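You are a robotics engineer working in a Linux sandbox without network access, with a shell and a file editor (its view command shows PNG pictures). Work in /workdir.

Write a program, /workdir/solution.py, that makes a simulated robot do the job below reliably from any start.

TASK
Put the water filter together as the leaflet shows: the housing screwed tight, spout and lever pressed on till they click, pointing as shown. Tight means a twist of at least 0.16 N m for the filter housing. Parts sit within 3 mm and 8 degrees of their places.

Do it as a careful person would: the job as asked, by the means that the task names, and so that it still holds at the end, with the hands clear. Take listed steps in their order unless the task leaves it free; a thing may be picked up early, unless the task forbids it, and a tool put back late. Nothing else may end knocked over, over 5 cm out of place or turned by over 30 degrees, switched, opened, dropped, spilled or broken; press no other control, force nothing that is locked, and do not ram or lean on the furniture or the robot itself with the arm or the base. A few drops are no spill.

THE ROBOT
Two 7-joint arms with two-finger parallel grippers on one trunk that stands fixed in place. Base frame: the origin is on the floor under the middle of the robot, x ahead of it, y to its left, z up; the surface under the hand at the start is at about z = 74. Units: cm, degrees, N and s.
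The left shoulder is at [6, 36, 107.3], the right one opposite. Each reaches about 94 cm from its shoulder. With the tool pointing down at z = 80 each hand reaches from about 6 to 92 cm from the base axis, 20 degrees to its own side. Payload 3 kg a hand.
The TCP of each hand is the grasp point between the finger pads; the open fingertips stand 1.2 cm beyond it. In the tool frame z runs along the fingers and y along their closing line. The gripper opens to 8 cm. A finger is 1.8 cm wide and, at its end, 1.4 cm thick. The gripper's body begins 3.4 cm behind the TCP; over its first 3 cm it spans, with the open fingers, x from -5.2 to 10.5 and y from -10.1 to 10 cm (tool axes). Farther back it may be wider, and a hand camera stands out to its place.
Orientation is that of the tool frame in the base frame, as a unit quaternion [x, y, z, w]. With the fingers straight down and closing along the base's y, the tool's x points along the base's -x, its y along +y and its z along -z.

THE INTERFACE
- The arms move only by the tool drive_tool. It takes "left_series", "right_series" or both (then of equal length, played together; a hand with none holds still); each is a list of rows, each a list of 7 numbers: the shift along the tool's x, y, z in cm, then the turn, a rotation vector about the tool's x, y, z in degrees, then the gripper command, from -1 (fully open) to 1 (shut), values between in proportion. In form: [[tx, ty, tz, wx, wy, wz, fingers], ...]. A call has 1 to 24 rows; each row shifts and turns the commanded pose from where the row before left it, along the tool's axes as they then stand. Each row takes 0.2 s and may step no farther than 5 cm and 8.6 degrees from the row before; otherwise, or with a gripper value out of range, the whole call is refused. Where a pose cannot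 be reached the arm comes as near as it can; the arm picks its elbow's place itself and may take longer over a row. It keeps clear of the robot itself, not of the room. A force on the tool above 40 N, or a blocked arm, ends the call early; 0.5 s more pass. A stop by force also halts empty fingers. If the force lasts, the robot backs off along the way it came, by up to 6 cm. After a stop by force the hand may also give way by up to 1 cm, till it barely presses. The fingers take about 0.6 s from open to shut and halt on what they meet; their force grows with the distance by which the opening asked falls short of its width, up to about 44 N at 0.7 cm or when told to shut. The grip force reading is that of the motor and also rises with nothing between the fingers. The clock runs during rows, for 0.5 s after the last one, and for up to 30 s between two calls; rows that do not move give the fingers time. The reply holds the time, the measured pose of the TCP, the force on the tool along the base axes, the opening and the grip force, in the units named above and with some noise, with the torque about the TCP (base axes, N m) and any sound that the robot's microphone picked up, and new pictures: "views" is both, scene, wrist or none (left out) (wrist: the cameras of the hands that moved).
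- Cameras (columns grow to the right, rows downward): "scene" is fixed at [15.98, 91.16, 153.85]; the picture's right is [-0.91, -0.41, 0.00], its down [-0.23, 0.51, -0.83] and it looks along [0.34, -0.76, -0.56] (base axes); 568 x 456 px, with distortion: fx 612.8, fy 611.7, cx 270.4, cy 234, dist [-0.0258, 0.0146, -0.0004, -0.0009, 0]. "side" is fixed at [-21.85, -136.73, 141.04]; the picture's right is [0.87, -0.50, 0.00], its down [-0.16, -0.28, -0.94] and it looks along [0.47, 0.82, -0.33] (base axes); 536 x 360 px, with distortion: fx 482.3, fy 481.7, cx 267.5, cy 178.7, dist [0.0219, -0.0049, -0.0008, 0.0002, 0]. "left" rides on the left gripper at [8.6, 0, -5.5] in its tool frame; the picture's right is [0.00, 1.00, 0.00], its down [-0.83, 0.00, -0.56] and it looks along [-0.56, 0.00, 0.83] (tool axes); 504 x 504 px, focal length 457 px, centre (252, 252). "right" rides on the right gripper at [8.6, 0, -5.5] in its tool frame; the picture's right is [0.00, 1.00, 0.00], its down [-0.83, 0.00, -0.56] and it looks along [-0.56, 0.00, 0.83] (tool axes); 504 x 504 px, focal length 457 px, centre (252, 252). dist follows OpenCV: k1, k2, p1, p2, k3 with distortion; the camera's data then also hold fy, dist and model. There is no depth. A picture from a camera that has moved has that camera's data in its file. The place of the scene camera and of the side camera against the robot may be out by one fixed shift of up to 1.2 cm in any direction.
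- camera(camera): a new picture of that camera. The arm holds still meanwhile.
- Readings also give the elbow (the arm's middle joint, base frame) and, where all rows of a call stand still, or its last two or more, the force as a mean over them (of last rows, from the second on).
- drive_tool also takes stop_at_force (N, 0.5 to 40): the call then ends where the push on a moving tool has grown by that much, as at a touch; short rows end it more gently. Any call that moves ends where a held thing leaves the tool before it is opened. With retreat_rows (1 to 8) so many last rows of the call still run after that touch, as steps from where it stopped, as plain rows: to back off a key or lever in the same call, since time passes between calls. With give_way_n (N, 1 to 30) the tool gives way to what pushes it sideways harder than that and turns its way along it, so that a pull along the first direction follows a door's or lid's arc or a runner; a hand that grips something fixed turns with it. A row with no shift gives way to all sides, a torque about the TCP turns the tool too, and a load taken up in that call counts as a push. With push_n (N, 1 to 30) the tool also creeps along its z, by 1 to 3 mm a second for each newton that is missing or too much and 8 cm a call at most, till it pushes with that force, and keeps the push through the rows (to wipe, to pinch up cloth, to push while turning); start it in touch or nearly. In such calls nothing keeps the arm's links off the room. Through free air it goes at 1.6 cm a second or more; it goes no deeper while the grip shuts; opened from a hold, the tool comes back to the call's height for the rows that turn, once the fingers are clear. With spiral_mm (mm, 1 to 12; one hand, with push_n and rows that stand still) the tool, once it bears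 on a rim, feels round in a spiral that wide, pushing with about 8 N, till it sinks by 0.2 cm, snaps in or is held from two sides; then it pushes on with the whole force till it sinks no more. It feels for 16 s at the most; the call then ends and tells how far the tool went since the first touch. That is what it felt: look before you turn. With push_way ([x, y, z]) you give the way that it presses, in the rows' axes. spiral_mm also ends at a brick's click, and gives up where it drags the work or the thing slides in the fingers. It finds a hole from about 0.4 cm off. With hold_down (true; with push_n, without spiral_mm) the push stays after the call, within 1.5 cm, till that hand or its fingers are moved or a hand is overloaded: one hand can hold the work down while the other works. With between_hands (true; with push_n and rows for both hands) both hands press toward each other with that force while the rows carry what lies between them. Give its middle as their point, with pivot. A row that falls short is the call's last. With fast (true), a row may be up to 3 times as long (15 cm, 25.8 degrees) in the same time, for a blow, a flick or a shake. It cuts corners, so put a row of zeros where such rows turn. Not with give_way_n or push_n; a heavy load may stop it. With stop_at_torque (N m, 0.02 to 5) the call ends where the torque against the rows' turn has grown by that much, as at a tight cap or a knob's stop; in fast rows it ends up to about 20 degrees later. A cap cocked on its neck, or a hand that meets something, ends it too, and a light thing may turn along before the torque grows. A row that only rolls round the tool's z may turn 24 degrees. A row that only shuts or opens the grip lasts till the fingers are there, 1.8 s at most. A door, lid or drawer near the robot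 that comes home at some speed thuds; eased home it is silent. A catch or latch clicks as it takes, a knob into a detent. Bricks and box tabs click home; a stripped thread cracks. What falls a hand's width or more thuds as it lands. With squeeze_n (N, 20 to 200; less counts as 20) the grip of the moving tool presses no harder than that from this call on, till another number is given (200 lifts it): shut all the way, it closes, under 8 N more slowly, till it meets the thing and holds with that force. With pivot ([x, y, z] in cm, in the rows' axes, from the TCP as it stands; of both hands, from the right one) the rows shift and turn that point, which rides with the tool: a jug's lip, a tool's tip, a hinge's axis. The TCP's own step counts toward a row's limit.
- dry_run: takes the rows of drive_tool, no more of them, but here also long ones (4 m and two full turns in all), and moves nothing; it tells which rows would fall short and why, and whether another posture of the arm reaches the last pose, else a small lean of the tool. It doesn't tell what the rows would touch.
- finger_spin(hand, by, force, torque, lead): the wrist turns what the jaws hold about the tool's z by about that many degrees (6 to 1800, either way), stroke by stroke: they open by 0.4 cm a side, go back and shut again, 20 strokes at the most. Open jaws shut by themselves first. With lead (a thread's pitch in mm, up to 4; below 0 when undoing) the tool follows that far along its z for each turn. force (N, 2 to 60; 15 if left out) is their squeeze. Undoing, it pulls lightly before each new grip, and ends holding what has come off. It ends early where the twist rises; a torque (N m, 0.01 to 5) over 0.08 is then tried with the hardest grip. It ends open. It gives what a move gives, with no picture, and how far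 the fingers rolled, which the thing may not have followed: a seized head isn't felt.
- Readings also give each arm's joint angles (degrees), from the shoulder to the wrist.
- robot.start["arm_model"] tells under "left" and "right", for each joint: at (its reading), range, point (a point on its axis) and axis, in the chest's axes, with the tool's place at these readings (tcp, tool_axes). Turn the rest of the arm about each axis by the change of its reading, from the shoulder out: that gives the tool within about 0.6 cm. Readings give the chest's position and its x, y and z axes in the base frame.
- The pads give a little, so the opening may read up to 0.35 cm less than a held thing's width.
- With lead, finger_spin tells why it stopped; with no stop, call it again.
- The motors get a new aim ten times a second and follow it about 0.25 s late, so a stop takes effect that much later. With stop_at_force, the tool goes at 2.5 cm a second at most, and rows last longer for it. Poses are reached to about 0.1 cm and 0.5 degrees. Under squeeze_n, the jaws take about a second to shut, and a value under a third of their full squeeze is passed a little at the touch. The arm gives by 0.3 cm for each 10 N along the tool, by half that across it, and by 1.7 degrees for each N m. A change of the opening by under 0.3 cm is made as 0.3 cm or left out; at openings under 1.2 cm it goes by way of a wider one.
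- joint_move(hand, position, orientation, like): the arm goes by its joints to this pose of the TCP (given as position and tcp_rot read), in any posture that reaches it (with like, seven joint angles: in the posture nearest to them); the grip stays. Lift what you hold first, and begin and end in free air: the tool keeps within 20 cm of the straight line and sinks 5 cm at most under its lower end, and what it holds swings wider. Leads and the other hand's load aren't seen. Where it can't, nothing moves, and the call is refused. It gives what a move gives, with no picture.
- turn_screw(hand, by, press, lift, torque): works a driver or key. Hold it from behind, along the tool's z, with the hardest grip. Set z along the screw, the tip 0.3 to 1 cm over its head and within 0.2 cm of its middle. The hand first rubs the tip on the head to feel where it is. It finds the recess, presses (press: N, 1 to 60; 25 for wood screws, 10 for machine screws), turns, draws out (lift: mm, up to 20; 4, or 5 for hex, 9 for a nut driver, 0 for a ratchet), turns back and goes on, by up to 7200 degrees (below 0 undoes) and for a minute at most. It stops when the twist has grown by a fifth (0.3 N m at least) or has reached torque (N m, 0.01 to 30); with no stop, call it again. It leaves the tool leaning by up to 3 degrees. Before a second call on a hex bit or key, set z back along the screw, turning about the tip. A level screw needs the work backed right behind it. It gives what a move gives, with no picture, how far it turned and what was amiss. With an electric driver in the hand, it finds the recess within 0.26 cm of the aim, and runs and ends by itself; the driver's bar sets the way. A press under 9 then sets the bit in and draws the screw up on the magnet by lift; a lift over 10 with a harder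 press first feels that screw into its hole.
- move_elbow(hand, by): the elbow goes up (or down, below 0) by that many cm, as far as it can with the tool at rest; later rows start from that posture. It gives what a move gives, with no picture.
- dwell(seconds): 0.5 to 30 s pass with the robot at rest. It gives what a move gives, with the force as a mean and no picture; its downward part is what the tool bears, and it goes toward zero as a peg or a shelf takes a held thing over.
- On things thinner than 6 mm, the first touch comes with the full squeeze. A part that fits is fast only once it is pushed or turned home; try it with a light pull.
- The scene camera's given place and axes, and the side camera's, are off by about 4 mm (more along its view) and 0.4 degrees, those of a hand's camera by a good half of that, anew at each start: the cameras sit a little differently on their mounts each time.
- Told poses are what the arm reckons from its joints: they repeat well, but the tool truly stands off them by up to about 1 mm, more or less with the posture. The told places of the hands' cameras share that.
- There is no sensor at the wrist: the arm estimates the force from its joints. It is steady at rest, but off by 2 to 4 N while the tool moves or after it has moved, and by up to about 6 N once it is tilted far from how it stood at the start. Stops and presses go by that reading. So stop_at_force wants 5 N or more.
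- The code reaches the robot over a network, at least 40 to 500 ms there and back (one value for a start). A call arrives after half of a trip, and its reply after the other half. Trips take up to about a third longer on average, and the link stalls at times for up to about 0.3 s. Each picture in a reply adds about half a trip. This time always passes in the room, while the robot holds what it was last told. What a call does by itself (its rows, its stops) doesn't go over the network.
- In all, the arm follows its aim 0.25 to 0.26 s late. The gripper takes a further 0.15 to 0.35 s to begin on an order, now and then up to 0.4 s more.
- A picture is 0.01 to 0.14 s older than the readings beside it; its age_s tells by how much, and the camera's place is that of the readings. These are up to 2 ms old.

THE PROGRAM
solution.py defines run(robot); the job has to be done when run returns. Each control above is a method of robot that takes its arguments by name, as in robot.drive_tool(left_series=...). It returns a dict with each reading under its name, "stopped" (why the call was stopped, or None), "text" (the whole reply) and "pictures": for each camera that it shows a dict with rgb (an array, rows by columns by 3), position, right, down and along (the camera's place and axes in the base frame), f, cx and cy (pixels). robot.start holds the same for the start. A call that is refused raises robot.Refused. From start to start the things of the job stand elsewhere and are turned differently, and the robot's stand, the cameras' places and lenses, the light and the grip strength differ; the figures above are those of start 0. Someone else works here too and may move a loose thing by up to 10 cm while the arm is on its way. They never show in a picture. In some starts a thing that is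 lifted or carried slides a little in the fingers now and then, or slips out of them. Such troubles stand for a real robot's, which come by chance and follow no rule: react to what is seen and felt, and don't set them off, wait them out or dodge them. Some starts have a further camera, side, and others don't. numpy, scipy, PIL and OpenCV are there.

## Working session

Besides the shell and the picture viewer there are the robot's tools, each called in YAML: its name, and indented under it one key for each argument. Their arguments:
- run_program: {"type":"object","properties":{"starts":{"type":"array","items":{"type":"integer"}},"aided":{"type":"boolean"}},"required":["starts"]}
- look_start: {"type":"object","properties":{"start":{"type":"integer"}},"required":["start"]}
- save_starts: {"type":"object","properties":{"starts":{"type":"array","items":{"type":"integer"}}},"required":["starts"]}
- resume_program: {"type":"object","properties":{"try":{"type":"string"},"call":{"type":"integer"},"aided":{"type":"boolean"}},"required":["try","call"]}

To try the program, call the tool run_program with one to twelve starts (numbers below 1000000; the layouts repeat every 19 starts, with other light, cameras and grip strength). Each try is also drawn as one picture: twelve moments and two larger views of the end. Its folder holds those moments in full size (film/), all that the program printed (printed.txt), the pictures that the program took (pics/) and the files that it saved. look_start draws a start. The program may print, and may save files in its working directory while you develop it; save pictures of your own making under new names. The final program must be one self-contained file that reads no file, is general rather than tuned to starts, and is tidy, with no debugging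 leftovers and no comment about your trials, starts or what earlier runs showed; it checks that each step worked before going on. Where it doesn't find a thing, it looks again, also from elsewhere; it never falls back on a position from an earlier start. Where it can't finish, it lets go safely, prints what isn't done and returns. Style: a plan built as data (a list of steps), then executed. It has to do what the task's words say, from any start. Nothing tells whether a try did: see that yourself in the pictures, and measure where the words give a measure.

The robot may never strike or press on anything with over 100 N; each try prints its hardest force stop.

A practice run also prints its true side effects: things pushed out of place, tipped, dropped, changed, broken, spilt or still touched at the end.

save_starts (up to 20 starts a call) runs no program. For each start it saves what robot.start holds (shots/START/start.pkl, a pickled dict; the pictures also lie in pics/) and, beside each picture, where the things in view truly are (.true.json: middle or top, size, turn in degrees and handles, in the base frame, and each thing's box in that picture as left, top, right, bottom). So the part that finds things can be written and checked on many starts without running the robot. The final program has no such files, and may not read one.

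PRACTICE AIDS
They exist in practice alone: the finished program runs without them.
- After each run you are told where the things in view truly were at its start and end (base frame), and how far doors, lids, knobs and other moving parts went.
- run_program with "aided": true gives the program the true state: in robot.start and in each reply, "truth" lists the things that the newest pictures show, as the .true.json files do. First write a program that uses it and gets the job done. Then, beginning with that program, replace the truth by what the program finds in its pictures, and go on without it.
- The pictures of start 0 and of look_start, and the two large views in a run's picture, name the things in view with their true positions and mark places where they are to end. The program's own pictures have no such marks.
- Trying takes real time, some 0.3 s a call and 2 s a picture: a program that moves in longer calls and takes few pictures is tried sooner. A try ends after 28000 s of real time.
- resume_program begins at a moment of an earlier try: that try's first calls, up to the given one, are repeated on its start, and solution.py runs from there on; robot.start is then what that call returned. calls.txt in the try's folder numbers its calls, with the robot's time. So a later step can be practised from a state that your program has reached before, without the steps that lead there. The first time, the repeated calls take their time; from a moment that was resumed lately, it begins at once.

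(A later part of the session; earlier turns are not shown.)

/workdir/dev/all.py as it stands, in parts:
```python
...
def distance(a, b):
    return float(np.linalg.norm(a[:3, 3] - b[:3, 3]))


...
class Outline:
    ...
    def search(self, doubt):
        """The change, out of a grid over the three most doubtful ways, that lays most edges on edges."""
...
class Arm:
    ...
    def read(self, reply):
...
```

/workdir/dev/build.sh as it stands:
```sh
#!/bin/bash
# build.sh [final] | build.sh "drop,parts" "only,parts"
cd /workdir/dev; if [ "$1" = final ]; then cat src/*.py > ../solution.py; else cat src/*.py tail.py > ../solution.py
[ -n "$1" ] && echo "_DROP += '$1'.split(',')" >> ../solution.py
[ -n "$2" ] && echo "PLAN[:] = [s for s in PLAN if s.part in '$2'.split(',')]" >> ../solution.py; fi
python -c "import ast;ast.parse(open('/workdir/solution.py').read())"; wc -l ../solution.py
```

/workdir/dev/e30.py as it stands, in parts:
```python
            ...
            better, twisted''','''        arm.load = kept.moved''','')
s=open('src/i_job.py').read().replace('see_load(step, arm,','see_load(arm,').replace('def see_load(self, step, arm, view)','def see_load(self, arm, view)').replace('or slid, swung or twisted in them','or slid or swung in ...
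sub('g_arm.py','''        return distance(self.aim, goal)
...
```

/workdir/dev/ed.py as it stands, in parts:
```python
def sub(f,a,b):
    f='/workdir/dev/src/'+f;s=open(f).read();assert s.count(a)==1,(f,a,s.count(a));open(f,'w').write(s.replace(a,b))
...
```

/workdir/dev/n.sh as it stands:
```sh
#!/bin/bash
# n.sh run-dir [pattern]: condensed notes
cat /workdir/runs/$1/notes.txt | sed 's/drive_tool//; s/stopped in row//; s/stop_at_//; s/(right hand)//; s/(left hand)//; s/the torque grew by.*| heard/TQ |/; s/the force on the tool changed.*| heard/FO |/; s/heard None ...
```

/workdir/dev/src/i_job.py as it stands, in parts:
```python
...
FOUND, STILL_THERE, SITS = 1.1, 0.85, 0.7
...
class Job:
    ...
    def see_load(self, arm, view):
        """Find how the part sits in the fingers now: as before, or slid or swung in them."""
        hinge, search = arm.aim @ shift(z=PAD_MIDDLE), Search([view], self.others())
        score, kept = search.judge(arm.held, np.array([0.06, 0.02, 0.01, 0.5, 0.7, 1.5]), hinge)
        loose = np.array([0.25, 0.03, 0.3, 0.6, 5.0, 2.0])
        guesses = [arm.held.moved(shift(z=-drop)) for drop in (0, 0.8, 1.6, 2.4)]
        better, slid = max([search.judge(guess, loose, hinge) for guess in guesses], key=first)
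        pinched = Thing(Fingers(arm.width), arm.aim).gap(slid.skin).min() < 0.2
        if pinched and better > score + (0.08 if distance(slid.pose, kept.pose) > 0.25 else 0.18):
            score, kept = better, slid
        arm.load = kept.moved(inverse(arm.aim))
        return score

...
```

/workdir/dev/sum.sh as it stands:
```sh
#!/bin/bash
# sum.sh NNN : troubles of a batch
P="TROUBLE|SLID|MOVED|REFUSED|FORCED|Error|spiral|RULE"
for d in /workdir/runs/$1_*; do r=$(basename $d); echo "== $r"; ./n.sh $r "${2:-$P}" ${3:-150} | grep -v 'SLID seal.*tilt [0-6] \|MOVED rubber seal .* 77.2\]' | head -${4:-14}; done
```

```bash
cd /workdir/runs && python - <<'E'
import re,glob,numpy as np
for f in sorted(glob.glob('0[23]*/notes.txt')):
    if f[:3]<'026': continue
    for l in open(f):
        m=re.search(r'load (\w+) .*ERR \[([^\]]*)\].*sup ([-\d.]+)',l)
        if m:
            e=np.array(m[2].split(),float)
            if np.linalg.norm(e)>0.45 or float(m[3])<0.6: print(f[:13],l[:4],m[1],e,m[3])
        if 'SLID' in l and 'seal' not in l: print(f[:13],l.strip()[:120])
E
```

```text
026_start63/n 122  196.9   SLID housing [-0.09  0.2   0.17] tilt 0 z 82.7 w 3.8
027_start62/n 195  351.3   SLID spout [-5.48  4.31  9.82] tilt 93 z 77.2 w 0.0
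027_start67/n 108  housing [ 0.8  -0.06 -2.64] 0.46
027_start67/n 111  housing [-1.95  1.73  0.43] 0.45
027_start67/n 140  249.5   SLID housing [-0.08  0.04  0.25] tilt 0 z 94.4 w 3.84
027_start67/n 218  408.3   SLID lever [-0.3   0.09  0.06] tilt 3 z 79.5 w 2.39
027_start67/n 223  421.6   SLID lever [ 0.33 -0.01 -0.14] tilt 13 z 78.1 w 2.4
027_start67/n 225  426.1   SLID lever [ 0.03  0.03 -0.26] tilt 1 z 82.3 w 2.4
027_start67/n 235  lever [ 0.07  0.16 -0.42] 1.44
027_start67/n 248  468.4   SLID lever [ 0.09  0.03 -0.28] tilt 0 z 77.1 w 2.4
027_start72/n 113  208.2   SLID housing [-0.27 -0.03  0.47] tilt 3 z 82.4 w 3.8
027_start72/n 114  housing [ 0.45 -0.09  0.2 ] 0.94
027_start72/n 139  252.8   SLID housing [-0.08  0.02  0.36] tilt 0 z 82.8 w 3.83
027_start74/n 179  399.9   SLID spout [-0.13  0.16 -0.77] tilt 2 z 83.1 w 0.91
027_start75/n 205  411.8   SLID spout [-0.13  0.27 -0.2 ] tilt 2 z 83.4 w 0.87
032_start69/n 45   91.3   SLID cartridge [-0.02  0.01  2.14] tilt 0 z 77.7 w 3.23
032_start69/n 110  219.0   SLID housing [-8.08 -1.67  8.19] tilt 90 z 77.6 w 0.0
032_start69/n 129  284.9   SLID housing [ 0.02 -0.26  0.02] tilt 2 z 82.5 w 3.84
032_start69/n 194  431.8   SLID spout [ 0.33 -1.02 15.16] tilt 102 z 75.6 w 0.0
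032_start71/n 185  spout [-0.45  0.    0.09] 1.30
032_start73/n 109  housing [ 0.16  0.2  -0.05] 0.14
032_start73/n 111  housing [ 0.17  0.06 -0.27] 0.16
032_start76/n 130  housing [ 0.42  0.26 -1.39] 0.68
032_start76/n 133  housing [-1.12  0.68  0.38] 0.49
032_start76/n 159  258.2   SLID housing [ -3.34 -11.57  16.93] tilt 88 z 78.2 w 0.0
032_start76/n 172  282.8   SLID housing [ 0.05 -0.26  0.03] tilt 90 z 79.7 w 3.84
033_start78/n 48   92.0   SLID cartridge [-24.93  -5.29  67.56] tilt 122 z 20.4 w 0.0
033_start80/n 106  205.8   SLID housing [ 0.15 -0.14  0.19] tilt 90 z 79.7 w 3.8
033_start82/n 108  198.2   SLID housing [-0.17  0.22  0.23] tilt 90 z 79.6 w 3.84
033_start82/n 109  housing [-0.14  0.36 -0.66] 1.08
033_start82/n 111  housing [-0.23  0.57  0.22] 1.10
033_start82/n 124  229.0   SLID housing [-0.41  0.   -0.04] tilt 1 z 82.8 w 3.84
033_start83/n 87  167.2   SLID stopper [0.02 0.04 0.52] tilt 0 z 88.4 w 1.64
034_start84/n 26   57.0   SLID spout [-5.95 -1.96 12.16] tilt 93 z 74.8 w 0.0
034_start84/n  46  spout [ 0.16 -0.07 -0.85] 1.35
034_start84/n  49  spout [ 0.17 -0.05 -0.8 ] 1.32
034_start84/n  77  spout [ 0.01 -0.33 -2.51] 1.25
034_start84/n 104  spout [ 0.27  0.32 -0.21] 1.33
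034_start84/n 107  spout [ 0.31  0.28 -0.28] 1.34
034_start84/n 111  260.1   SLID spout [ 0.22  0.09 -0.52] tilt 4 z 82.6 w 0.8
034_start84/n 114  spout [ 0.59  0.75 -1.58] 1.19
034_start84/n 117  spout [ 0.72  0.85 -1.59] 1.18
034_start84/n 119  spout [ 0.79  0.84 -1.55] 1.17
034_start84/n 186  410.4   SLID spout [0.37 0.   0.05] tilt 93 z 77.0 w 0.8
034_start84/n 187  spout [-0.2   0.7   0.09] 1.21
034_start84/n 189  spout [0.02 1.15 0.25] 1.22
034_start84/n 191  422.3   SLID spout [-0.02  0.02 -0.47] tilt 105 z 75.9 w 0.8
034_start84/n 202  439.4   SLID spout [ 1.24 -0.03  1.17] tilt 93 z 77.0 w 0.83
034_start84/n 203  spout [ 0.07  1.44 -0.85] 0.95
034_start84/n 213  472.2   SLID spout [-0.44  0.1   0.3 ] tilt 1 z 82.6 w 0.8
034_start84/n 225  502.0   SLID spout [-0.19  0.06  0.18] tilt 3 z 82.4 w 0.8
034_start85/n 27   61.6   SLID spout [-2.66 -2.88  5.45] tilt 6 z 81.5 w 0.0
034_start85/n 44   97.0   SLID spout [ 0.25 -0.03 -0.39] tilt 3 z 83.8 w 0.9
034_start85/n 75  148.5   SLID lever [-7.67 -1.33 11.01] tilt 180 z 74.9 w 0.0
034_start86/n 27   67.4   SLID spout [-2.74 -0.74  5.55] tilt 5 z 81.4 w 0.0
034_start86/n 44  106.8   SLID spout [ 0.15 -0.06 -0.4 ] tilt 3 z 83.8 w 0.9
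034_start86/n 74  161.3   SLID lever [ 0.42 -6.39  2.45] tilt 0 z 74.9 w 0.0
034_start86/n 105  235.7   SLID lever [ 0.23  0.12 -0.13] tilt 2 z 77.1 w 2.42
034_start87/n 25   50.4   SLID spout [-4.32  8.29 12.18] tilt 93 z 74.8 w 0.0
035_start88/n 220  398.0   SLID stopper [ 0.66 -0.05  0.02] tilt 1 z 77.5 w 1.68
035_start88/n 319  605.3   SLID spout [-3.29 -2.58 17.66] tilt 100 z 75.4 w 0.0
035_start89/n 188  373.8   SLID spout [-43.18  11.95  84.12] tilt 95 z 2.5 w 0.0
035_start90/n 181  327.8   SLID spout [-0.61  0.42 11.77] tilt 94 z 75.2 w 0.0
035_start90/n 199  spout [ 0.09 -0.34 -0.72] 1.14
035_start90/n 201  spout [ 0.3  -0.47 -0.63] 1.04
035_start90/n 216  416.8   SLID spout [-0.09 -0.05  0.31] tilt 93 z 76.9 w 0.82
035_start90/n 227  465.3   SLID spout [-0.48  0.16  0.75] tilt 3 z 84.3 w 0.79
035_start90/n 230  spout [ 0.43 -0.36 -0.1 ] 0.94
035_start90/n 233  spout [ 0.45 -0.35 -0.17] 0.86
035_start90/n 235  spout [ 0.45 -0.31 -0.14] 0.85
035_start90/n 237  spout [ 0.48 -0.3  -0.2 ] 0.86
035_start90/n 241  498.1   SLID spout [-0.63  0.3   0.34] tilt 3 z 84.6 w 0.79
035_start90/n 244  spout [-0.06 -1.1  -0.19] 0.71
035_start90/n 247  spout [ 0.01 -1.05 -0.18] 0.82
035_start90/n 249  spout [-0.01 -1.   -0.27] 0.79
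035_start90/n 253  530.8   SLID spout [-0.31  0.35  0.4 ] tilt 3 z 84.4 w 0.79
035_start91/n 183  347.6   SLID spout [ -5.62 -10.3   12.14] tilt 93 z 74.8 w 0.0
035_start91/n 221  434.8   SLID spout [ 0.1  -0.08 -0.26] tilt 0 z 85.5 w 0.88
036_start92/n 109  housing [ 0.07  0.03 -0.01] 0.21
036_start92/n 111  housing [ 0.05  0.05 -0.05] 0.22
036_start95/n 125  housing [-0.36 -0.26 -1.74] 0.62
036_start95/n 128  housing [-1.06  1.16 -0.32] 0.46
```

```bash
cd /workdir/runs && grep -H MOVED */notes.txt | grep -v "rubber seal .* 77.2\]" | awk -F'hand ' '$2>=12' | cut -c1-170 | head -50; ls | tail -5; ls | wc -l
```

```text
027_start62/notes.txt:196  352.6   MOVED filter spout [ 3.3 -1.1 -2.4] to [61.2, -20.9, 74.8] tilt 93 dyaw 7.0 hand 19
027_start71/notes.txt: 18   40.8   MOVED rubber seal [ 4.4 -7.4  0. ] to [41.1, -12.2, 74.6] tilt 0 dyaw 4.0 hand 12
032_start69/notes.txt:111  220.6   MOVED filter housing [-4.7  0.9  0. ] to [51.1, -15.6, 77.6] tilt 90 dyaw 0.0 hand 15
032_start76/notes.txt:160  259.4   MOVED filter housing [ 1.9 -1.4 -0.6] to [58.3, -31.9, 77.6] tilt 90 dyaw -1.0 hand 31
033_start78/notes.txt: 49   93.3   MOVED carbon cartridge [ 21.2  13.9 -18.7] to [43.8, 23.3, 1.7] tilt 90 dyaw 58.0 hand 87
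033_start81/notes.txt: 83  156.4   MOVED pleated sleeve [ 1.2 -3.9  0. ] to [36.3, 19.0, 78.2] tilt 0 dyaw 1.0 hand 12
034_start84/notes.txt: 26   57.0   MOVED filter housing [0.8 2.2 0. ] to [58.7, -14.4, 77.6] tilt 90 dyaw -90.0 hand 22
034_start84/notes.txt: 54  119.9   MOVED filter spout [ 6.9 -2.2 -9.3] to [55.7, -2.9, 74.8] tilt 86 dyaw -105.0 hand 29
034_start84/notes.txt:125  282.9   MOVED filter spout [ 14.4  19.4 -23.3] to [60.2, 17.0, 76.3] tilt 95 dyaw 47.0 hand 52
034_start87/notes.txt: 54  108.9   MOVED filter spout [ 0.9 -2.3 -3. ] to [52.6, -37.3, 75.0] tilt 89 dyaw 12.0 hand 28
035_start89/notes.txt:101  200.4   MOVED filter housing [-2.9  2.6  0. ] to [58.2, -16.0, 77.6] tilt 90 dyaw 59.0 hand 14
035_start89/notes.txt:189  379.5   MOVED filter spout [ 0.  -1.1 -1.7] to [6.2, -39.2, 0.8] tilt 93 dyaw 3.0 hand 101
035_start90/notes.txt:254  532.4   MOVED filter spout [ 7.1  6.3 -8.5] to [60.2, -6.6, 75.9] tilt 74 dyaw -16.0 hand 16
035_start90/notes.txt:255  533.6   MOVED filter spout [ 1.6  0.9 -1.1] to [61.8, -5.7, 74.8] tilt 93 dyaw 14.0 hand 20
036_start93/notes.txt: 18   42.6   MOVED pleated sleeve [6.5 0.4 0. ] to [58.3, 4.8, 78.2] tilt 0 dyaw 0.0 hand 14
036_start93
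036_start94
036_start95
036_start96
036_start97
94
```

```bash
cd /workdir/dev && cp -r src src_036 && python - <<'E'
exec(open('ed.py').read())
sub('src/i_job.py',"if pinched and better > score + (0.08 if distance(slid.pose, kept.pose) > 0.25 else 0.18):","if pinched and better > max(score + (0.08 if distance(slid.pose, kept.pose) > 0.25 else 0.18), STILL_THERE):")
E
cat ed.py; grep -n "if pinched" src/i_job.py; ./build.sh seal,sleeve,stopper,lever
```

```text
def sub(f,a,b):
    f='/workdir/dev/src/'+f;s=open(f).read();assert s.count(a)==1,(f,a,s.count(a));open(f,'w').write(s.replace(a,b))
def cut(f,a,b,new):
    f='/workdir/dev/src/'+f;s=open(f).read();i=s.index(a);j=s.index(b,i) if b else len(s);open(f,'w').write(s[:i]+new+s[j:])
331:        if pinched and better > score + (0.08 if distance(slid.pose, kept.pose) > 0.25 else 0.18):
1921 ../solution.pyTraceback (most recent call last):
  File "<stdin>", line 2, in <module>
  File "<string>", line 2, in sub
FileNotFoundError: [Errno 2] No such file or directory: '/workdir/dev/src/src/i_job.py'
```

```bash
cd /workdir/dev && python - <<'E'
exec(open('ed.py').read())
sub('i_job.py',"if pinched and better > score + (0.08 if distance(slid.pose, kept.pose) > 0.25 else 0.18):","if pinched and better > max(score + (0.08 if distance(slid.pose, kept.pose) > 0.25 else 0.18), STILL_THERE):")
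E
grep -n "if pinched" src/i_job.py; ./build.sh seal,sleeve,stopper,lever
```

```text
331:        if pinched and better > max(score + (0.08 if distance(slid.pose, kept.pose) > 0.25 else 0.18), STILL_THERE):
1921 ../solution.py
```

run_program:
  starts: [100,101,102,103]
  aided: true

```text
start 100: the program ran to its end; ended at 680 s after 320 calls; force stops 0; side effects: none; picture: runs/037_start100/film.png
truly, at the start (base frame, cm): water filter base middle [55.6, -5.1, 76.9], turned -76.0 degrees; rubber seal middle [61.2, 21.6, 74.6], turned -30.0 degrees; carbon cartridge middle [66.8, 28.8, 77.6], turned 51.0 degrees; pleated sleeve middle [33.7, 27.1, 78.2], turned 13.0 degrees; cartridge stopper middle [55.3, -20.6, 75.3], turned -56.0 degrees; filter housing middle [37.8, 7.3, 77.6], turned -91.0 degrees; filter spout middle [38.6, -23.5, 81.1], turned -81.0 degrees; filter lever middle [53.0, 13.4, 74.9], turned -172.0 degrees; upper tier middle [57.5, -40.0, 75.6], turned -180.0 degrees; inner lid middle [57.5, -49.5, 74.9], turned -180.0 degrees; divider middle [41.5, -42.9, 77.0], turned -180.0 degrees; leaflet middle [76.8, -9.3, 87.3], turned -95.0 degrees; divider middle [41.5, -47.1, 77.0], turned -180.0 degrees; divider rack middle [41.5, -45.0, 75.1], turned -90.0 degrees; spout stand middle [37.8, -18.9, 75.3], turned -81.0 degrees; sesame brittle packet middle [48.5, 41.8, 75.3], turned -2.0 degrees
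truly, at the end (base frame, cm): water filter base middle [55.6, -5.0, 76.9], turned -76.0 degrees; rubber seal middle [54.0, -2.0, 77.2], turned -34.0 degrees; carbon cartridge middle [54.0, -2.0, 81.4], turned 52.0 degrees; pleated sleeve middle [54.0, -1.9, 80.8], turned 11.0 degrees; cartridge stopper middle [54.0, -1.9, 85.5], turned -60.0 degrees; filter housing middle [54.0, -2.0, 83.1], turned -162.0 degrees; filter spout middle [58.3, -12.2, 83.0], turned -77.0 degrees; filter lever middle [52.2, -10.5, 78.0], turned -75.0 degrees; divider middle [41.5, -47.1, 77.0], turned -180.0 degrees; divider middle [41.5, -42.9, 77.0], turned -180.0 degrees; divider rack middle [41.5, -45.0, 75.1], turned -90.0 degrees; teal mailer right inner wall middle [43.5, 51.8, 74.1], turned to 0.0 degrees (shut 90.0, open 0.0); teal mailer right wall top middle [43.5, 54.8, 74.1], turned to 0.0 degrees (shut 90.0, open 0.0); teal mailer right front ear middle [35.6, 58.4, 74.1], turned to -0.0 degrees (shut 90.0, open 0.0); teal mailer right outer wall middle [43.5, 57.7, 74.1], turned to -0.0 degrees (shut 90.0, open 0.0); sesame brittle packet middle [48.5, 41.8, 75.3], turned -2.0 degrees
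truly, parts that move: teal mailer right inner wall turns from 90 (shut) to 0 (open) degrees: 0 at the start, 0 to 0 on the way, 0 at the end; teal mailer right wall top turns from 90 (shut) to 0 (open) degrees: 0 at the start, 0 to 0 on the way, 0 at the end; teal mailer right front ear turns from 90 (shut) to 0 (open) degrees: -0 at the start, -0 to -0 on the way, -0 at the end; teal mailer right outer wall turns from 90 (shut) to 0 (open) degrees: -0 at the start, -0 to -0 on the way, -0 at the end; teal mailer right back ear turns from 90 (shut) to 0 (open) degrees: 0 at the start, 0 to 0 on the way, 0 at the end; teal mailer front wall turns from 90 (shut) to 0 (open) degrees: 0 at the start, 0 to 0 on the way, 0 at the end; teal mailer right lid wing turns from 90 (shut) to 0 (open) degrees: 0 at the start, 0 to 0 on the way, 0 at the end

start 101: the program ran to its end; ended at 784 s after 404 calls; force stops 2, the hardest at 40 N; side effects: none; picture: runs/037_start101/film.png
truly, at the start (base frame, cm): water filter base middle [67.5, -3.3, 76.9], turned -130.0 degrees; rubber seal middle [43.4, 10.4, 74.6], turned -156.0 degrees; carbon cartridge middle [61.1, 21.6, 77.6], turned 40.0 degrees; pleated sleeve middle [49.1, -1.5, 78.2], turned -163.0 degrees; cartridge stopper middle [44.5, -10.7, 75.3], turned -49.0 degrees; filter housing middle [71.3, -22.5, 77.6], turned 109.0 degrees; filter spout middle [56.8, -27.3, 81.1], turned -91.0 degrees; filter lever middle [49.8, 13.2, 74.9], turned 127.0 degrees; spout stand middle [56.8, -22.6, 75.3], turned -91.0 degrees; divider middle [51.5, -42.9, 77.0], turned -180.0 degrees; divider middle [51.5, -47.1, 77.0], turned -180.0 degrees; divider rack middle [51.5, -45.0, 75.1], turned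 -90.0 degrees; upper tier middle [67.5, -40.0, 75.6], turned -180.0 degrees; sesame brittle packet middle [58.5, 41.8, 75.3], turned -2.0 degrees; inner lid middle [67.5, -49.5, 74.9], turned -180.0 degrees
truly, at the end (base frame, cm): water filter base middle [69.5, 4.4, 76.9], turned -132.0 degrees; rubber seal middle [71.1, 7.5, 77.2], turned -143.0 degrees; carbon cartridge middle [71.0, 7.5, 81.4], turned 44.0 degrees; pleated sleeve middle [71.0, 7.5, 80.8], turned -158.0 degrees; cartridge stopper middle [71.1, 7.5, 85.5], turned -46.0 degrees; filter housing middle [71.1, 7.5, 83.1], turned 108.0 degrees; filter spout middle [65.1, -1.9, 83.0], turned -132.0 degrees; filter lever middle [64.8, 3.7, 78.2], turned 161.0 degrees; divider middle [51.5, -47.1, 77.0], turned -180.0 degrees; divider middle [51.5, -42.9, 77.0], turned -180.0 degrees; teal mailer right front ear middle [45.6, 58.4, 74.1], turned to -0.0 degrees (shut 90.0, open 0.0); divider rack middle [51.5, -45.0, 75.1], turned -90.0 degrees; teal mailer right inner wall middle [53.5, 51.8, 74.1], turned to 0.0 degrees (shut 90.0, open 0.0); teal mailer right outer wall middle [53.5, 57.7, 74.1], turned to -0.0 degrees (shut 90.0, open 0.0); teal mailer front wall middle [45.5, 69.0, 74.1], turned to 0.0 degrees (shut 90.0, open 0.0); omelette cup middle [52.5, -69.5, 76.1], turned -99.0 degrees
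truly, parts that move: teal mailer right front ear turns from 90 (shut) to 0 (open) degrees: -0 at the start, -0 to -0 on the way, -0 at the end; teal mailer right inner wall turns from 90 (shut) to 0 (open) degrees: 0 at the start, 0 to 0 on the way, 0 at the end; teal mailer right outer wall turns from 90 (shut) to 0 (open) degrees: -0 at the start, -0 to -0 on the way, -0 at the end; teal mailer front wall turns from 90 (shut) to 0 (open) degrees: 0 at the start, 0 to 0 on the way, 0 at the end; teal mailer right back ear turns from 90 (shut) to 0 (open) degrees: 0 at the start, 0 to 0 on the way, 0 at the end; teal mailer left front ear turns from 90 (shut) to 0 (open) degrees: -0 at the start, -0 to -0 on the way, -0 at the end
Not done: press the lever on till it clicks: the lever does not stand on its seat

start 102: the program ran to its end; ended at 584 s after 328 calls; force stops 0; side effects: none; picture: runs/037_start102/film.png
truly, at the start (base frame, cm): water filter base middle [48.0, -8.4, 76.9], turned 13.0 degrees; rubber seal middle [65.1, -9.3, 74.6], turned 36.0 degrees; carbon cartridge middle [71.5, 17.1, 77.6], turned 100.0 degrees; pleated sleeve middle [47.2, 7.1, 78.2], turned -90.0 degrees; cartridge stopper middle [31.5, -9.6, 75.3], turned 31.0 degrees; filter housing middle [59.2, -28.7, 77.6], turned 44.0 degrees; filter spout middle [45.7, -37.6, 81.1], turned -66.0 degrees; filter lever middle [63.4, 0.9, 74.9], turned -161.0 degrees; spout stand middle [43.8, -33.3, 75.3], turned -66.0 degrees; divider middle [41.5, -52.9, 77.0], turned -180.0 degrees; divider middle [41.5, -57.1, 77.0], turned -180.0 degrees; upper tier middle [57.5, -50.0, 75.6], turned -180.0 degrees; divider rack middle [41.5, -55.0, 75.1], turned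 -90.0 degrees; sesame brittle packet middle [48.5, 31.8, 75.3], turned -2.0 degrees; inner lid middle [57.5, -59.5, 74.9], turned -180.0 degrees
truly, at the end (base frame, cm): water filter base middle [47.7, -8.4, 76.9], turned 12.0 degrees; rubber seal middle [44.7, -9.9, 77.2], turned 14.0 degrees; carbon cartridge middle [44.7, -9.9, 81.4], turned 95.0 degrees; pleated sleeve middle [44.7, -9.9, 80.8], turned -94.0 degrees; cartridge stopper middle [44.7, -9.9, 85.5], turned 28.0 degrees; filter housing middle [44.7, -9.9, 83.1], turned 135.0 degrees; filter spout middle [55.0, -5.9, 83.0], turned 12.0 degrees; filter lever middle [53.1, -11.9, 78.0], turned 11.0 degrees; divider middle [41.5, -52.9, 77.0], turned -180.0 degrees; divider middle [41.5, -57.1, 77.0], turned -180.0 degrees; divider rack middle [41.5, -55.0, 75.1], turned -90.0 degrees; teal mailer right outer wall middle [43.5, 47.7, 74.1], turned to -0.0 degrees (shut 90.0, open 0.0); teal mailer front wall middle [35.5, 59.0, 74.1], turned to 0.0 degrees (shut 90.0, open 0.0); teal mailer middle [43.5, 59.0, 74.1], turned -90.0 degrees; teal mailer right inner wall middle [43.5, 41.8, 74.1], turned to 0.0 degrees (shut 90.0, open 0.0); teal mailer right back ear middle [51.4, 48.4, 74.1], turned to 0.0 degrees (shut 90.0, open 0.0)
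truly, parts that move: teal mailer right outer wall turns from 90 (shut) to 0 (open) degrees: -0 at the start, -0 to -0 on the way, -0 at the end; teal mailer right inner wall turns from 90 (shut) to 0 (open) degrees: 0 at the start, 0 to 0 on the way, 0 at the end; teal mailer right back ear turns from 90 (shut) to 0 (open) degrees: 0 at the start, 0 to 0 on the way, 0 at the end; teal mailer back wall turns from 90 (shut) to 0 (open) degrees: -0 at the start, -0 to -0 on the way, -0 at the end; teal mailer left outer wall turns from 90 (shut) to 0 (open) degrees: -0 at the start, -0 to -0 on the way, -0 at the end; teal mailer right lid wing turns from 90 (shut) to 0 (open) degrees: 0 at the start, 0 to 0 on the way, 0 at the end; teal mailer right front ear turns from 90 (shut) to 0 (open) degrees: -0 at the start, -0 to -0 on the way, -0 at the end; teal mailer front wall turns from 90 (shut) to 0 (open) degrees: 0 at the start, 0 to 0 on the way, 0 at the end

start 103: the program ran to its end; ended at 968 s after 445 calls; force stops 0; side effects: none; picture: runs/037_start103/film.png
truly, at the start (base frame, cm): water filter base middle [50.4, 17.1, 76.9], turned -176.0 degrees; rubber seal middle [56.1, 31.0, 74.6], turned -94.0 degrees; carbon cartridge middle [45.7, 36.7, 77.6], turned -34.0 degrees; pleated sleeve middle [57.6, 2.1, 78.2], turned -82.0 degrees; cartridge stopper middle [35.8, -8.1, 75.3], turned -52.0 degrees; filter housing middle [57.9, -16.6, 77.6], turned 160.0 degrees; filter spout middle [49.1, -5.5, 81.1], turned -73.0 degrees; filter lever middle [32.1, 15.6, 74.9], turned 2.0 degrees; sesame brittle packet middle [48.5, 51.8, 75.3], turned -2.0 degrees; spout stand middle [47.8, -1.0, 75.3], turned -74.0 degrees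; teal mailer right inner wall middle [43.5, 61.8, 74.1], turned to 0.0 degrees (shut 90.0, open 0.0); teal mailer right outer wall middle [43.5, 67.7, 74.1], turned to -0.0 degrees (shut 90.0, open 0.0); teal mailer right back ear middle [51.4, 68.4, 74.1], turned to 0.0 degrees (shut 90.0, open 0.0); divider middle [41.5, -32.9, 77.0], turned -180.0 degrees; teal mailer right front ear middle [35.6, 68.4, 74.1], turned to -0.0 degrees (shut 90.0, open 0.0); upper tier middle [57.5, -30.0, 75.6], turned -180.0 degrees
truly, at the end (base frame, cm): water filter base middle [50.4, 17.3, 76.9], turned -176.0 degrees; rubber seal middle [53.7, 18.4, 77.2], turned -84.0 degrees; carbon cartridge middle [53.6, 18.4, 81.4], turned -30.0 degrees; pleated sleeve middle [53.7, 18.3, 80.8], turned 157.0 degrees; cartridge stopper middle [53.7, 18.4, 85.5], turned -46.0 degrees; filter housing middle [53.7, 18.4, 83.1], turned 142.0 degrees; filter spout middle [42.8, 15.8, 83.0], turned -175.0 degrees; filter lever middle [45.7, 21.5, 78.0], turned -177.0 degrees; omelette cup middle [42.5, -59.5, 76.1], turned -99.0 degrees; sesame brittle packet middle [48.5, 51.8, 75.3], turned -2.0 degrees; divider middle [41.5, -37.1, 77.0], turned -180.0 degrees; bean cup middle [42.0, -69.0, 76.1], turned -84.0 degrees; rice tier middle [54.5, -55.0, 76.1], turned -90.0 degrees; divider middle [41.5, -32.9, 77.0], turned -180.0 degrees; divider rack middle [41.5, -35.0, 75.1], turned -90.0 degrees; inner lid middle [57.5, -39.5, 74.9], turned -180.0 degrees
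truly, parts that move: teal mailer right inner wall turns from 90 (shut) to 0 (open) degrees: 0 at the start, 0 to 0 on the way, 0 at the end; teal mailer right outer wall turns from 90 (shut) to 0 (open) degrees: -0 at the start, -0 to -0 on the way, -0 at the end; teal mailer right back ear turns from 90 (shut) to 0 (open) degrees: 0 at the start, 0 to 0 on the way, 0 at the end; teal mailer right front ear turns from 90 (shut) to 0 (open) degrees: -0 at the start, -0 to -0 on the way, -0 at the end; teal mailer front wall turns from 90 (shut) to 0 (open) degrees: 0 at the start, 0 to 0 on the way, 0 at the end
```

```bash
cd /workdir/dev && ./sum.sh 037 "" 170 40
```

```text
== 037_start100
 27   62.9 FORCED DROP
 27   62.9 TROUBLE in seat a part slipped out of the left hand
 44  101.9 TROUBLE in seat a part slipped out of the left hand
 68  148.4    *  {'push_n': 8, 'spiral_mm': 3} |  3 : it sank and bears again, or is held from |  z 79.0 F [-0.5, -0.1, 2.8] T [-0.01, -0.09, 0.08] w 2.5 j7 28.3 base [55
103  211.5 FORCED DROP
103  211.5   SLID sleeve [-3.98 -0.65  9.41] tilt 0 z 78.2 w 0.0
103  211.5 TROUBLE in seat a part slipped out of the right hand
143  295.0 FORCED DROP
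143  295.0   SLID stopper [-3.89 -3.58 11.23] tilt 0 z 75.3 w 0.0
143  295.0 TROUBLE in seat a part slipped out of the right hand
277  592.5 FORCED DROP
277  592.5   SLID lever [-7.52 -2.93 14.26] tilt 0 z 74.9 w 0.0
277  592.5 TROUBLE in seat a part slipped out of the right hand
== 037_start101
 25   54.0 FORCED DROP
 25   54.0 TROUBLE in seat a part slipped out of the right hand
 28   63.2   MOVED water filter base [2.2 7.3 0. ] to [69.7, 4.0, 76.9] tilt 0 dyaw 1.0 hand 27
 50  104.9   SLID seal [ 0.05  0.06 -0.36] tilt 18 z 79.8 w 2.53
 50  104.9    *  {'push_n': 8, 'spiral_mm': 3} |  3 : it sank and bears again, or is held from |  z 80.19 F [1.3, -0.3, 2.3] T [0.05, -0.11, 0.12] w 2.53 j7 -58.2 base [6
 53  108.0 RULE_OUT_ELSEWHERE
 88  164.0 FORCED DROP
 88  164.0   SLID sleeve [-5.12  1.79  7.91] tilt 0 z 78.2 w 0.0
 88  164.0 TROUBLE in seat a part slipped out of the left hand
126  235.8 FORCED DROP
126  235.8   SLID stopper [-6.09 -1.49  3.7 ] tilt 0 z 75.3 w 0.0
126  235.8 TROUBLE in seat a part slipped out of the left hand
267  522.0 FORCED DROP
267  522.0   SLID lever [-4.44  3.15  2.58] tilt 90 z 74.9 w 0.0
267  522.0 TROUBLE in seat a part slipped out of the right hand
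282  555.6 TROUBLE in take the fingers closed to 1.8 cm, not on the lever
296  579.5 TROUBLE in take the fingers closed to 1.8 cm, not on the lever
311  608.3 TROUBLE in take the fingers closed to 1.8 cm, not on the lever
327  639.6   SLID lever [-0.55  0.12  0.13] tilt 90 z 77.2 w 2.56
340  662.4   SLID lever [ 0.57 -0.61 -0.46] tilt 89 z 79.0 w 1.78
340  662.4    *  {'push_n': 8, 'spiral_mm': 3} |  3 : the force on the tool passed its limit a |  z 79.42 F [-0.9, -1.0, 2.9] T [0.32, 0.11, 0.21] w 1.78 j7 -23.0 base [6
340  662.4 TROUBLE in seat the lever does not go down to its seat
351  682.2    *  {'push_n': 8, 'spiral_mm': 3} |  3 : the force on the tool passed its limit a |  z 79.43 F [0.1, 0.0, 2.5] T [0.23, 0.06, 0.3] w 1.78 j7 -21.6 base [69.6
351  682.2 TROUBLE in seat the lever does not go down to its seat
366  713.4 TROUBLE in take the fingers closed to 1.8 cm, not on the lever
382  744.7   SLID lever [-0.71  0.07  0.14] tilt 91 z 77.2 w 2.56
393  773.1   SLID lever [-0.78 -0.5   0.49] tilt 88 z 78.4 w 1.73
393  773.1    *  {'push_n': 8, 'spiral_mm': 3} |  3 : it sank and bears again, or is held fro |  z 79.06 F [1.5, 0.1, 0.7] T [0.21, 0.12, -0.19] w 1.73 j7 68.0 base [69.5
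396  776.2 TROUBLE in point_right the lever does not stand on its seat
396  776.2 TROUBLE in do the lever does not stand on its seat
== 037_start102
 25   48.4 FORCED DROP
 25   48.4 TROUBLE in seat a part slipped out of the right hand
 49   89.8   SLID seal [-0.04  0.03 -0.25] tilt 17 z 79.8 w 2.51
 50   94.0   SLID seal [ 0.07 -0.04 -0.42] tilt 11 z 79.6 w 2.49
 50   94.0    *  {'push_n': 8, 'spiral_mm': 3} |  3 : it sank and bears again, or is held from |  z 79.68 F [-1.6, -0.6, 2.8] T [0.09, -0.16, 0.0] w 2.49 j7 54.8 base [48
 53   96.7 RULE_OUT_ELSEWHERE
 91  155.1 FORCED DROP
 91  155.1   SLID sleeve [-2.05  2.02 13.43] tilt 0 z 78.2 w 0.0
 91  155.1 TROUBLE in seat a part slipped out of the left hand
131  219.8 FORCED DROP
131  219.8   SLID stopper [ 3.81 -5.99 12.75] tilt 0 z 75.3 w 0.0
131  219.8 TROUBLE in seat a part slipped out of the left hand
169  289.0   SLID housing [0.05 0.1  0.23] tilt 90 z 79.7 w 3.81
181  313.1   MOVED filter housing [ 1.2 -3.9  0. ] to [56.3, -36.1, 80.5] tilt 0 dyaw 3.0 hand 14
182  313.1 TROUBLE in take the housing is not where it was
282  498.9 FORCED DROP
282  498.9   SLID lever [-5.94 -0.33 10.47] tilt 0 z 74.9 w 0.0
282  498.9 TROUBLE in seat a part slipped out of the right hand
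309  559.2    *  {'push_n': 8, 'spiral_mm': 3} |  3 : it sank and bears again, or is held from |  z 78.8 F [-4.0, -1.9, 3.9] T [0.16, -0.34, -0.06] w 2.38 j7 -182.2 base 
== 037_start103
 26   64.3 FORCED DROP
 26   64.3 TROUBLE in seat a part slipped out of the left hand
 38   94.2   MOVED rubber seal [ 2.1 -0.3  0.1] to [57.3, 25.5, 74.7] tilt 2 dyaw 0.0 hand 6
 39   97.4   MOVED rubber seal [ 6.  -0.7 -0.1] to [63.3, 24.8, 74.6] tilt 0 dyaw -4.0 hand 8
 40   99.0 TROUBLE in take the fingers closed to 2.2 cm, not on the seal
 98  203.5 FORCED DROP
 98  203.5   SLID sleeve [ 3.92 -2.05 13.41] tilt 0 z 78.2 w 0.0
 98  203.5 TROUBLE in seat a part slipped out of the right hand
116  243.0   SLID sleeve [-4.22  6.17 11.72] tilt 89 z 76.7 w 0.0
116  243.0 TROUBLE in seat a part slipped out of the left hand
117  244.9   MOVED pleated sleeve [ 6.1 -3.1 -0.2] to [68.8, 9.6, 76.5] tilt 90 dyaw -177.0 hand 19
148  312.4   SLID sleeve [ 0.27 -0.02 -0.02] tilt 180 z 80.4 w 4.92
172  357.8 FORCED DROP
172  357.8   SLID stopper [-3.55 -5.93  3.66] tilt 0 z 75.3 w 0.0
172  357.8 TROUBLE in seat a part slipped out of the left hand
212  449.6   SLID housing [1.41 4.43 4.75] tilt 90 z 77.6 w 0.07
212  449.6 TROUBLE in set_down a part slipped out of the right hand
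213  451.2   MOVED filter housing [-0.7 -2.6 -0.1] to [57.1, -22.5, 77.5] tilt 90 dyaw 1.0 hand 11
248  534.6   SLID housing [ 6.12 -2.83  5.62] tilt 1 z 80.6 w 0.0
248  534.6 TROUBLE in seat a part slipped out of the right hand
316  691.7   SLID spout [-5.68 -7.27 10.17] tilt 93 z 74.8 w 0.0
316  691.7 TROUBLE in seat a part slipped out of the left hand
354  782.1   SLID spout [ 0.19 -0.04 -0.2 ] tilt 0 z 87.2 w 0.92
384  835.3 FORCED DROP
384  835.3   SLID lever [1.67 0.97 7.2 ] tilt 0 z 74.9 w 0.0
384  835.3 TROUBLE in set_down a part slipped out of the right hand
```

```bash
cd /workdir/dev && ./n.sh 037_start100 . 190 | awk '$1>=20 && $1<=75' | grep -v "note \(hous\|stand\|sleeve\|cartr\|stopper\|lever\|spout\)"; echo; ./n.sh 037_start102 . 190 | awk '$1>=20 && $1<=60'| grep -v "note \(hous\|stand\|sleeve\|cartr\|stopper\|lever\|spout\)"; echo;  ./n.sh 037_start103 . 190 | awk '$1>=24 && $1<=42'| grep -v "note \(hous\|stand\|sleeve\|cartr\|stopper\|lever\|spout\)"
```

```text
 24   61.2   note seal [61.26 21.58 74.6 ] h-90.1 l0.0 ERR [ 0.06 -0.02 -0.  ] Y -30.0 tilt 0 sup 0.68 score 1.49
 26   62.9   load seal [61.2  21.55 76.8 ] h-90.0 l0.2 ERR [-0.   -0.05 -0.  ] Y -30.0 tilt 0 sup 1.52 w 2.4 inhand [-0.04  0.    1.35]
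 26   62.9 SEAT
 27   62.9 FORCED DROP
 27   62.9   SLID seal [4.96 1.35 3.86] tilt 0 z 74.6 w 2.21
 27   62.9 TROUBLE in seat a part slipped out of the left hand
 29   71.4 LOOK_FOR
 29   71.4 LOOK_NEAR
 34   79.7   note base [55.79 -5.11 76.9 ] h-76.1 l0.0 ERR [ 0.19 -0.01 -0.  ] Y -76.0 tilt 0 sup 0.69 score 1.63
 34   79.7   note seal [59.86 16.58 74.6 ] h-0.0 l0.0 ERR [ 0.16 -0.12 -0.  ] Y -30.0 tilt 0 sup 0.57 score 1.22
 34   79.7 TAKE seal left tilt 0 worth 4.9
 41   97.5   note seal [59.71 16.63 74.59] h-149.9 l0.0 ERR [ 0.01 -0.07 -0.01] Y -30.0 tilt 0 sup 0.67 score 1.50
 42   99.1   SLID seal [0.03 0.04 2.22] tilt 0 z 74.6 w 2.43
 43   99.1   load seal [59.64 16.61 76.83] h-150.2 l0.1 ERR [-0.06  0.01  2.23] Y -41.0 tilt 0 sup 0.08 w 2.43 inhand [-0.06 -0.01  1.35]
 43   99.1 SEAT
 44  101.9   SLID seal [-0.01 -0.    0.42] tilt 0 z 74.6 w 2.21
 44  101.9    *  {} |  1 : the held thing left the tool; the comman |  z 77.99 F [1.2, -1.2, 0.9] T [0.16, 0.05, -0.15] w 2.21 j7 -125.0 base [55.6, -5.1] -76.0 seal [-20.1  10.1   0.6] y35 
 44  101.9 TROUBLE in seat a part slipped out of the left hand
 46  105.1 LOOK_FOR
 46  105.1 LOOK_NEAR
 51  114.5   note base [55.78 -5.11 76.9 ] h-76.4 l0.0 ERR [ 0.18 -0.01 -0.  ] Y -76.0 tilt 0 sup 0.70 score 1.64
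 51  114.5   note seal [59.87 16.57 74.6 ] h0.0 l0.0 ERR [ 0.17 -0.03  0.  ] Y -41.0 tilt 0 sup 0.57 score 1.21
 51  114.5 TAKE seal left tilt 0 worth 4.9
 58  128.1   note seal [59.77 16.64 74.6 ] h-15.0 l0.0 ERR [ 0.07  0.04 -0.  ] Y -41.0 tilt 0 sup 0.65 score 1.46
 60  129.8   load seal [59.73 16.66 76.82] h-15.4 l0.6 ERR [0.03 0.06 0.02] Y -41.0 tilt 0 sup 1.53 w 2.4 inhand [0.02 0.01 1.36]
 60  129.8 SEAT
 62  134.6   note base [55.68 -5.06 76.9 ] h-76.1 l0.0 ERR [ 0.08  0.04 -0.  ] Y -76.0 tilt 0 sup 0.51 score 0.37
 62  134.6   load seal [54.15 -2.15 82.51] h-16.3 l0.5 ERR [0.05 0.05 0.01] Y -42.0 tilt 0 sup 1.46 w 2.4 inhand [0.02 0.01 1.36]
 65  138.9   note base [55.67 -5.05 76.9 ] h-76.1 l0.0 ERR [ 0.07  0.05 -0.  ] Y -76.0 tilt 0 sup 0.43 score 0.59
 65  138.9   load seal [54.04 -2.04 80.91] h-16.3 l0.4 ERR [0.04 0.06 0.01] Y -42.0 tilt 1 sup 1.48 w 2.4 inhand [0.02 0.01 1.36]
 67  144.1    *  {'force': 6} |  10 : FO  z 80.11 F [-0.3, -1.5, -0.4] T [0.2, -0.17, 0.16] w 2.53 j7 28.1 base [55.6, -5.1] -76.0 seal [-3.3  0.1  5.5] y36 t9
 68  148.4   SLID seal [-0.04  0.04 -0.25] tilt 1 z 78.5 w 2.5
 68  148.4    *  {'push_n': 8, 'spiral_mm': 3} |  3 : it sank and bears again, or is held from |  z 79.0 F [-0.5, -0.1, 2.8] T [-0.01, -0.09, 0.08] w 2.5 j7 28.3 base [55.6, -5.1] -76.0 seal
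 68  148.4   note seal [54.01 -2.06 77.2 ] h-76.1 l0.0 ERR [ 0.01  0.04 -3.7 ] Y -42.0 tilt 1 sup 0.14 score 0.59
 71  151.8 SEE_ON_BASE
 71  151.8   note base [55.71 -5.1  76.9 ] h-76.1 l0.0 ERR [ 0.11 -0.   -0.  ] Y -76.0 tilt 0 sup 0.60 score 0.59
 71  151.8   note seal [54.07 -2.1  77.16] h-76.1 l0.1 ERR [ 0.07  0.   -0.04] Y -34.0 tilt 0 sup 0.50 score 1.02
 71  151.8   seen True
 71  151.8 TAKE cartridge left tilt 0 worth 6.0

 22   47.1   note seal [65.15 -9.26 74.6 ] h14.9 l0.0 ERR [0.05 0.04 0.  ] Y 36.0 tilt 0 sup 0.65 score 1.51
 24   48.4   load seal [65.12 -9.28 76.75] h14.5 l0.6 ERR [ 0.12  0.02 -0.05] Y 29.0 tilt 1 sup 1.50 w 2.37 inhand [0.06 0.   1.35]
 24   48.4 SEAT
 25   48.4 FORCED DROP
 25   48.4   SLID seal [-5.2  -1.17  7.03] tilt 0 z 74.6 w 2.25
 25   48.4 TROUBLE in seat a part slipped out of the right hand
 27   55.5 LOOK_FOR
 27   55.5 LOOK_NEAR
 32   60.9   note base [47.99 -8.41 76.9 ] h12.7 l0.0 ERR [-0.01 -0.01  0.  ] Y 13.0 tilt 0 sup 0.69 score 1.64
 32   60.9   note seal [59.09 -9.62 74.6 ] h-0.0 l0.0 ERR [-0.01 -0.02 -0.  ] Y 29.0 tilt 0 sup 0.62 score 1.30
 32   60.9 TAKE seal left tilt 0 worth 4.7
 40   77.9   note seal [58.98 -9.63 74.59] h-0.1 l0.0 ERR [-0.12 -0.03 -0.01] Y 29.0 tilt 0 sup 0.66 score 1.46
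 42   79.1   load seal [58.99 -9.64 76.82] h-0.3 l0.5 ERR [-0.11 -0.04 -0.08] Y 28.0 tilt 2 sup 1.46 w 2.39 inhand [0.03 0.01 1.35]
 42   79.1 SEAT
 44   82.5   note base [47.92 -8.47 76.9 ] h12.3 l0.0 ERR [-0.08 -0.07  0.  ] Y 13.0 tilt 0 sup 0.42 score 0.35
 44   82.5   load seal [44.96 -9.99 82.47] h-2.3 l0.4 ERR [-0.14  0.01 -0.03] Y 26.0 tilt 2 sup 1.55 w 2.39 inhand [0.03 0.01 1.36]
 47   85.8   note base [47.93 -8.46 76.9 ] h12.4 l0.0 ERR [-0.07 -0.06  0.  ] Y 13.0 tilt 0 sup 0.37 score 0.52
 47   85.8   load seal [ 44.91 -10.08  80.91] h-2.5 l0.2 ERR [-0.09  0.02 -0.09] Y 26.0 tilt 2 sup 1.65 w 2.39 inhand [0.04 0.   1.36]
 49   89.8   SLID seal [-0.04  0.03 -0.25] tilt 17 z 79.8 w 2.51
 49   89.8    *  {'force': 6} |  9 : FO  z 80.3 F [-1.3, 0.6, 0.4] T [-0.06, -0.17, 0.04] w 2.51 j7 54.2 base [48.0, -8.4] 13.0 seal [-3.2 -0.   5.8] y8 t17
 50   94.0   SLID seal [ 0.07 -0.04 -0.42] tilt 11 z 79.6 w 2.49
 50   94.0    *  {'push_n': 8, 'spiral_mm': 3} |  3 : it sank and bears again, or is held from |  z 79.68 F [-1.6, -0.6, 2.8] T [0.09, -0.16, 0.0] w 2.49 j7 54.8 base [48.0, -8.4] 13.0 seal 
 50   94.0   note seal [ 44.9  -10.04  77.2 ] h12.4 l0.0 ERR [-0.1   0.06 -3.8 ] Y 26.0 tilt 2 sup 0.10 score 0.48
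 53   96.7 SEE_ON_BASE
 53   96.7   note base [47.9  -8.47 76.9 ] h12.7 l0.0 ERR [-0.1  -0.07  0.  ] Y 13.0 tilt 0 sup 0.46 score 0.48
 53   96.7   seen False
 53   96.7 RULE_OUT_ELSEWHERE
 53   96.7 LOOK_NEAR
 59  105.7   note base [47.98 -8.4  76.9 ] h12.7 l0.0 ERR [-0.02 -0.   -0.  ] Y 13.0 tilt 0 sup 0.68 score 1.61
 59  105.7   note seal [ 44.96 -10.    77.2 ] h12.7 l0.0 ERR [-0.04 -0.   -2.4 ] Y 14.0 tilt 10 sup 0.21 score 0.17
 59  105.7 TAKE cartridge left tilt 0 worth 5.1

 25   64.3   load seal [56.06 30.95 76.83] h-149.8 l0.8 ERR [-0.04 -0.05 -0.07] Y -94.0 tilt 3 sup 1.52 w 2.42 inhand [-0.07 -0.    1.35]
 25   64.3 SEAT
 26   64.3 FORCED DROP
 26   64.3   SLID seal [ 3.32 -3.39  7.85] tilt 0 z 74.6 w 2.23
 26   64.3 TROUBLE in seat a part slipped out of the left hand
 28   72.9 LOOK_FOR
 28   72.9 LOOK_NEAR
 33   82.4   note base [50.5  17.08 76.9 ] h-175.9 l0.0 ERR [ 0.1  -0.02 -0.  ] Y -176.0 tilt 0 sup 0.72 score 1.66
 33   82.4   note seal [55.3  25.76 74.6 ] h-0.0 l0.0 ERR [ 0.1  -0.04 -0.  ] Y -93.0 tilt 0 sup 0.57 score 1.06
 33   82.4 TAKE seal left tilt 0 worth 4.7
 38   94.2   MOVED rubber seal [ 2.1 -0.3  0.1] to [57.3, 25.5, 74.7] tilt 2 dyaw 0.0 hand 6
 39   97.4   MOVED rubber seal [ 6.  -0.7 -0.1] to [63.3, 24.8, 74.6] tilt 0 dyaw -4.0 hand 8
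 40   99.0 TROUBLE in take the fingers closed to 2.2 cm, not on the seal
 42  102.0 LOOK_FOR
 42  102.0 LOOK_NEAR
```

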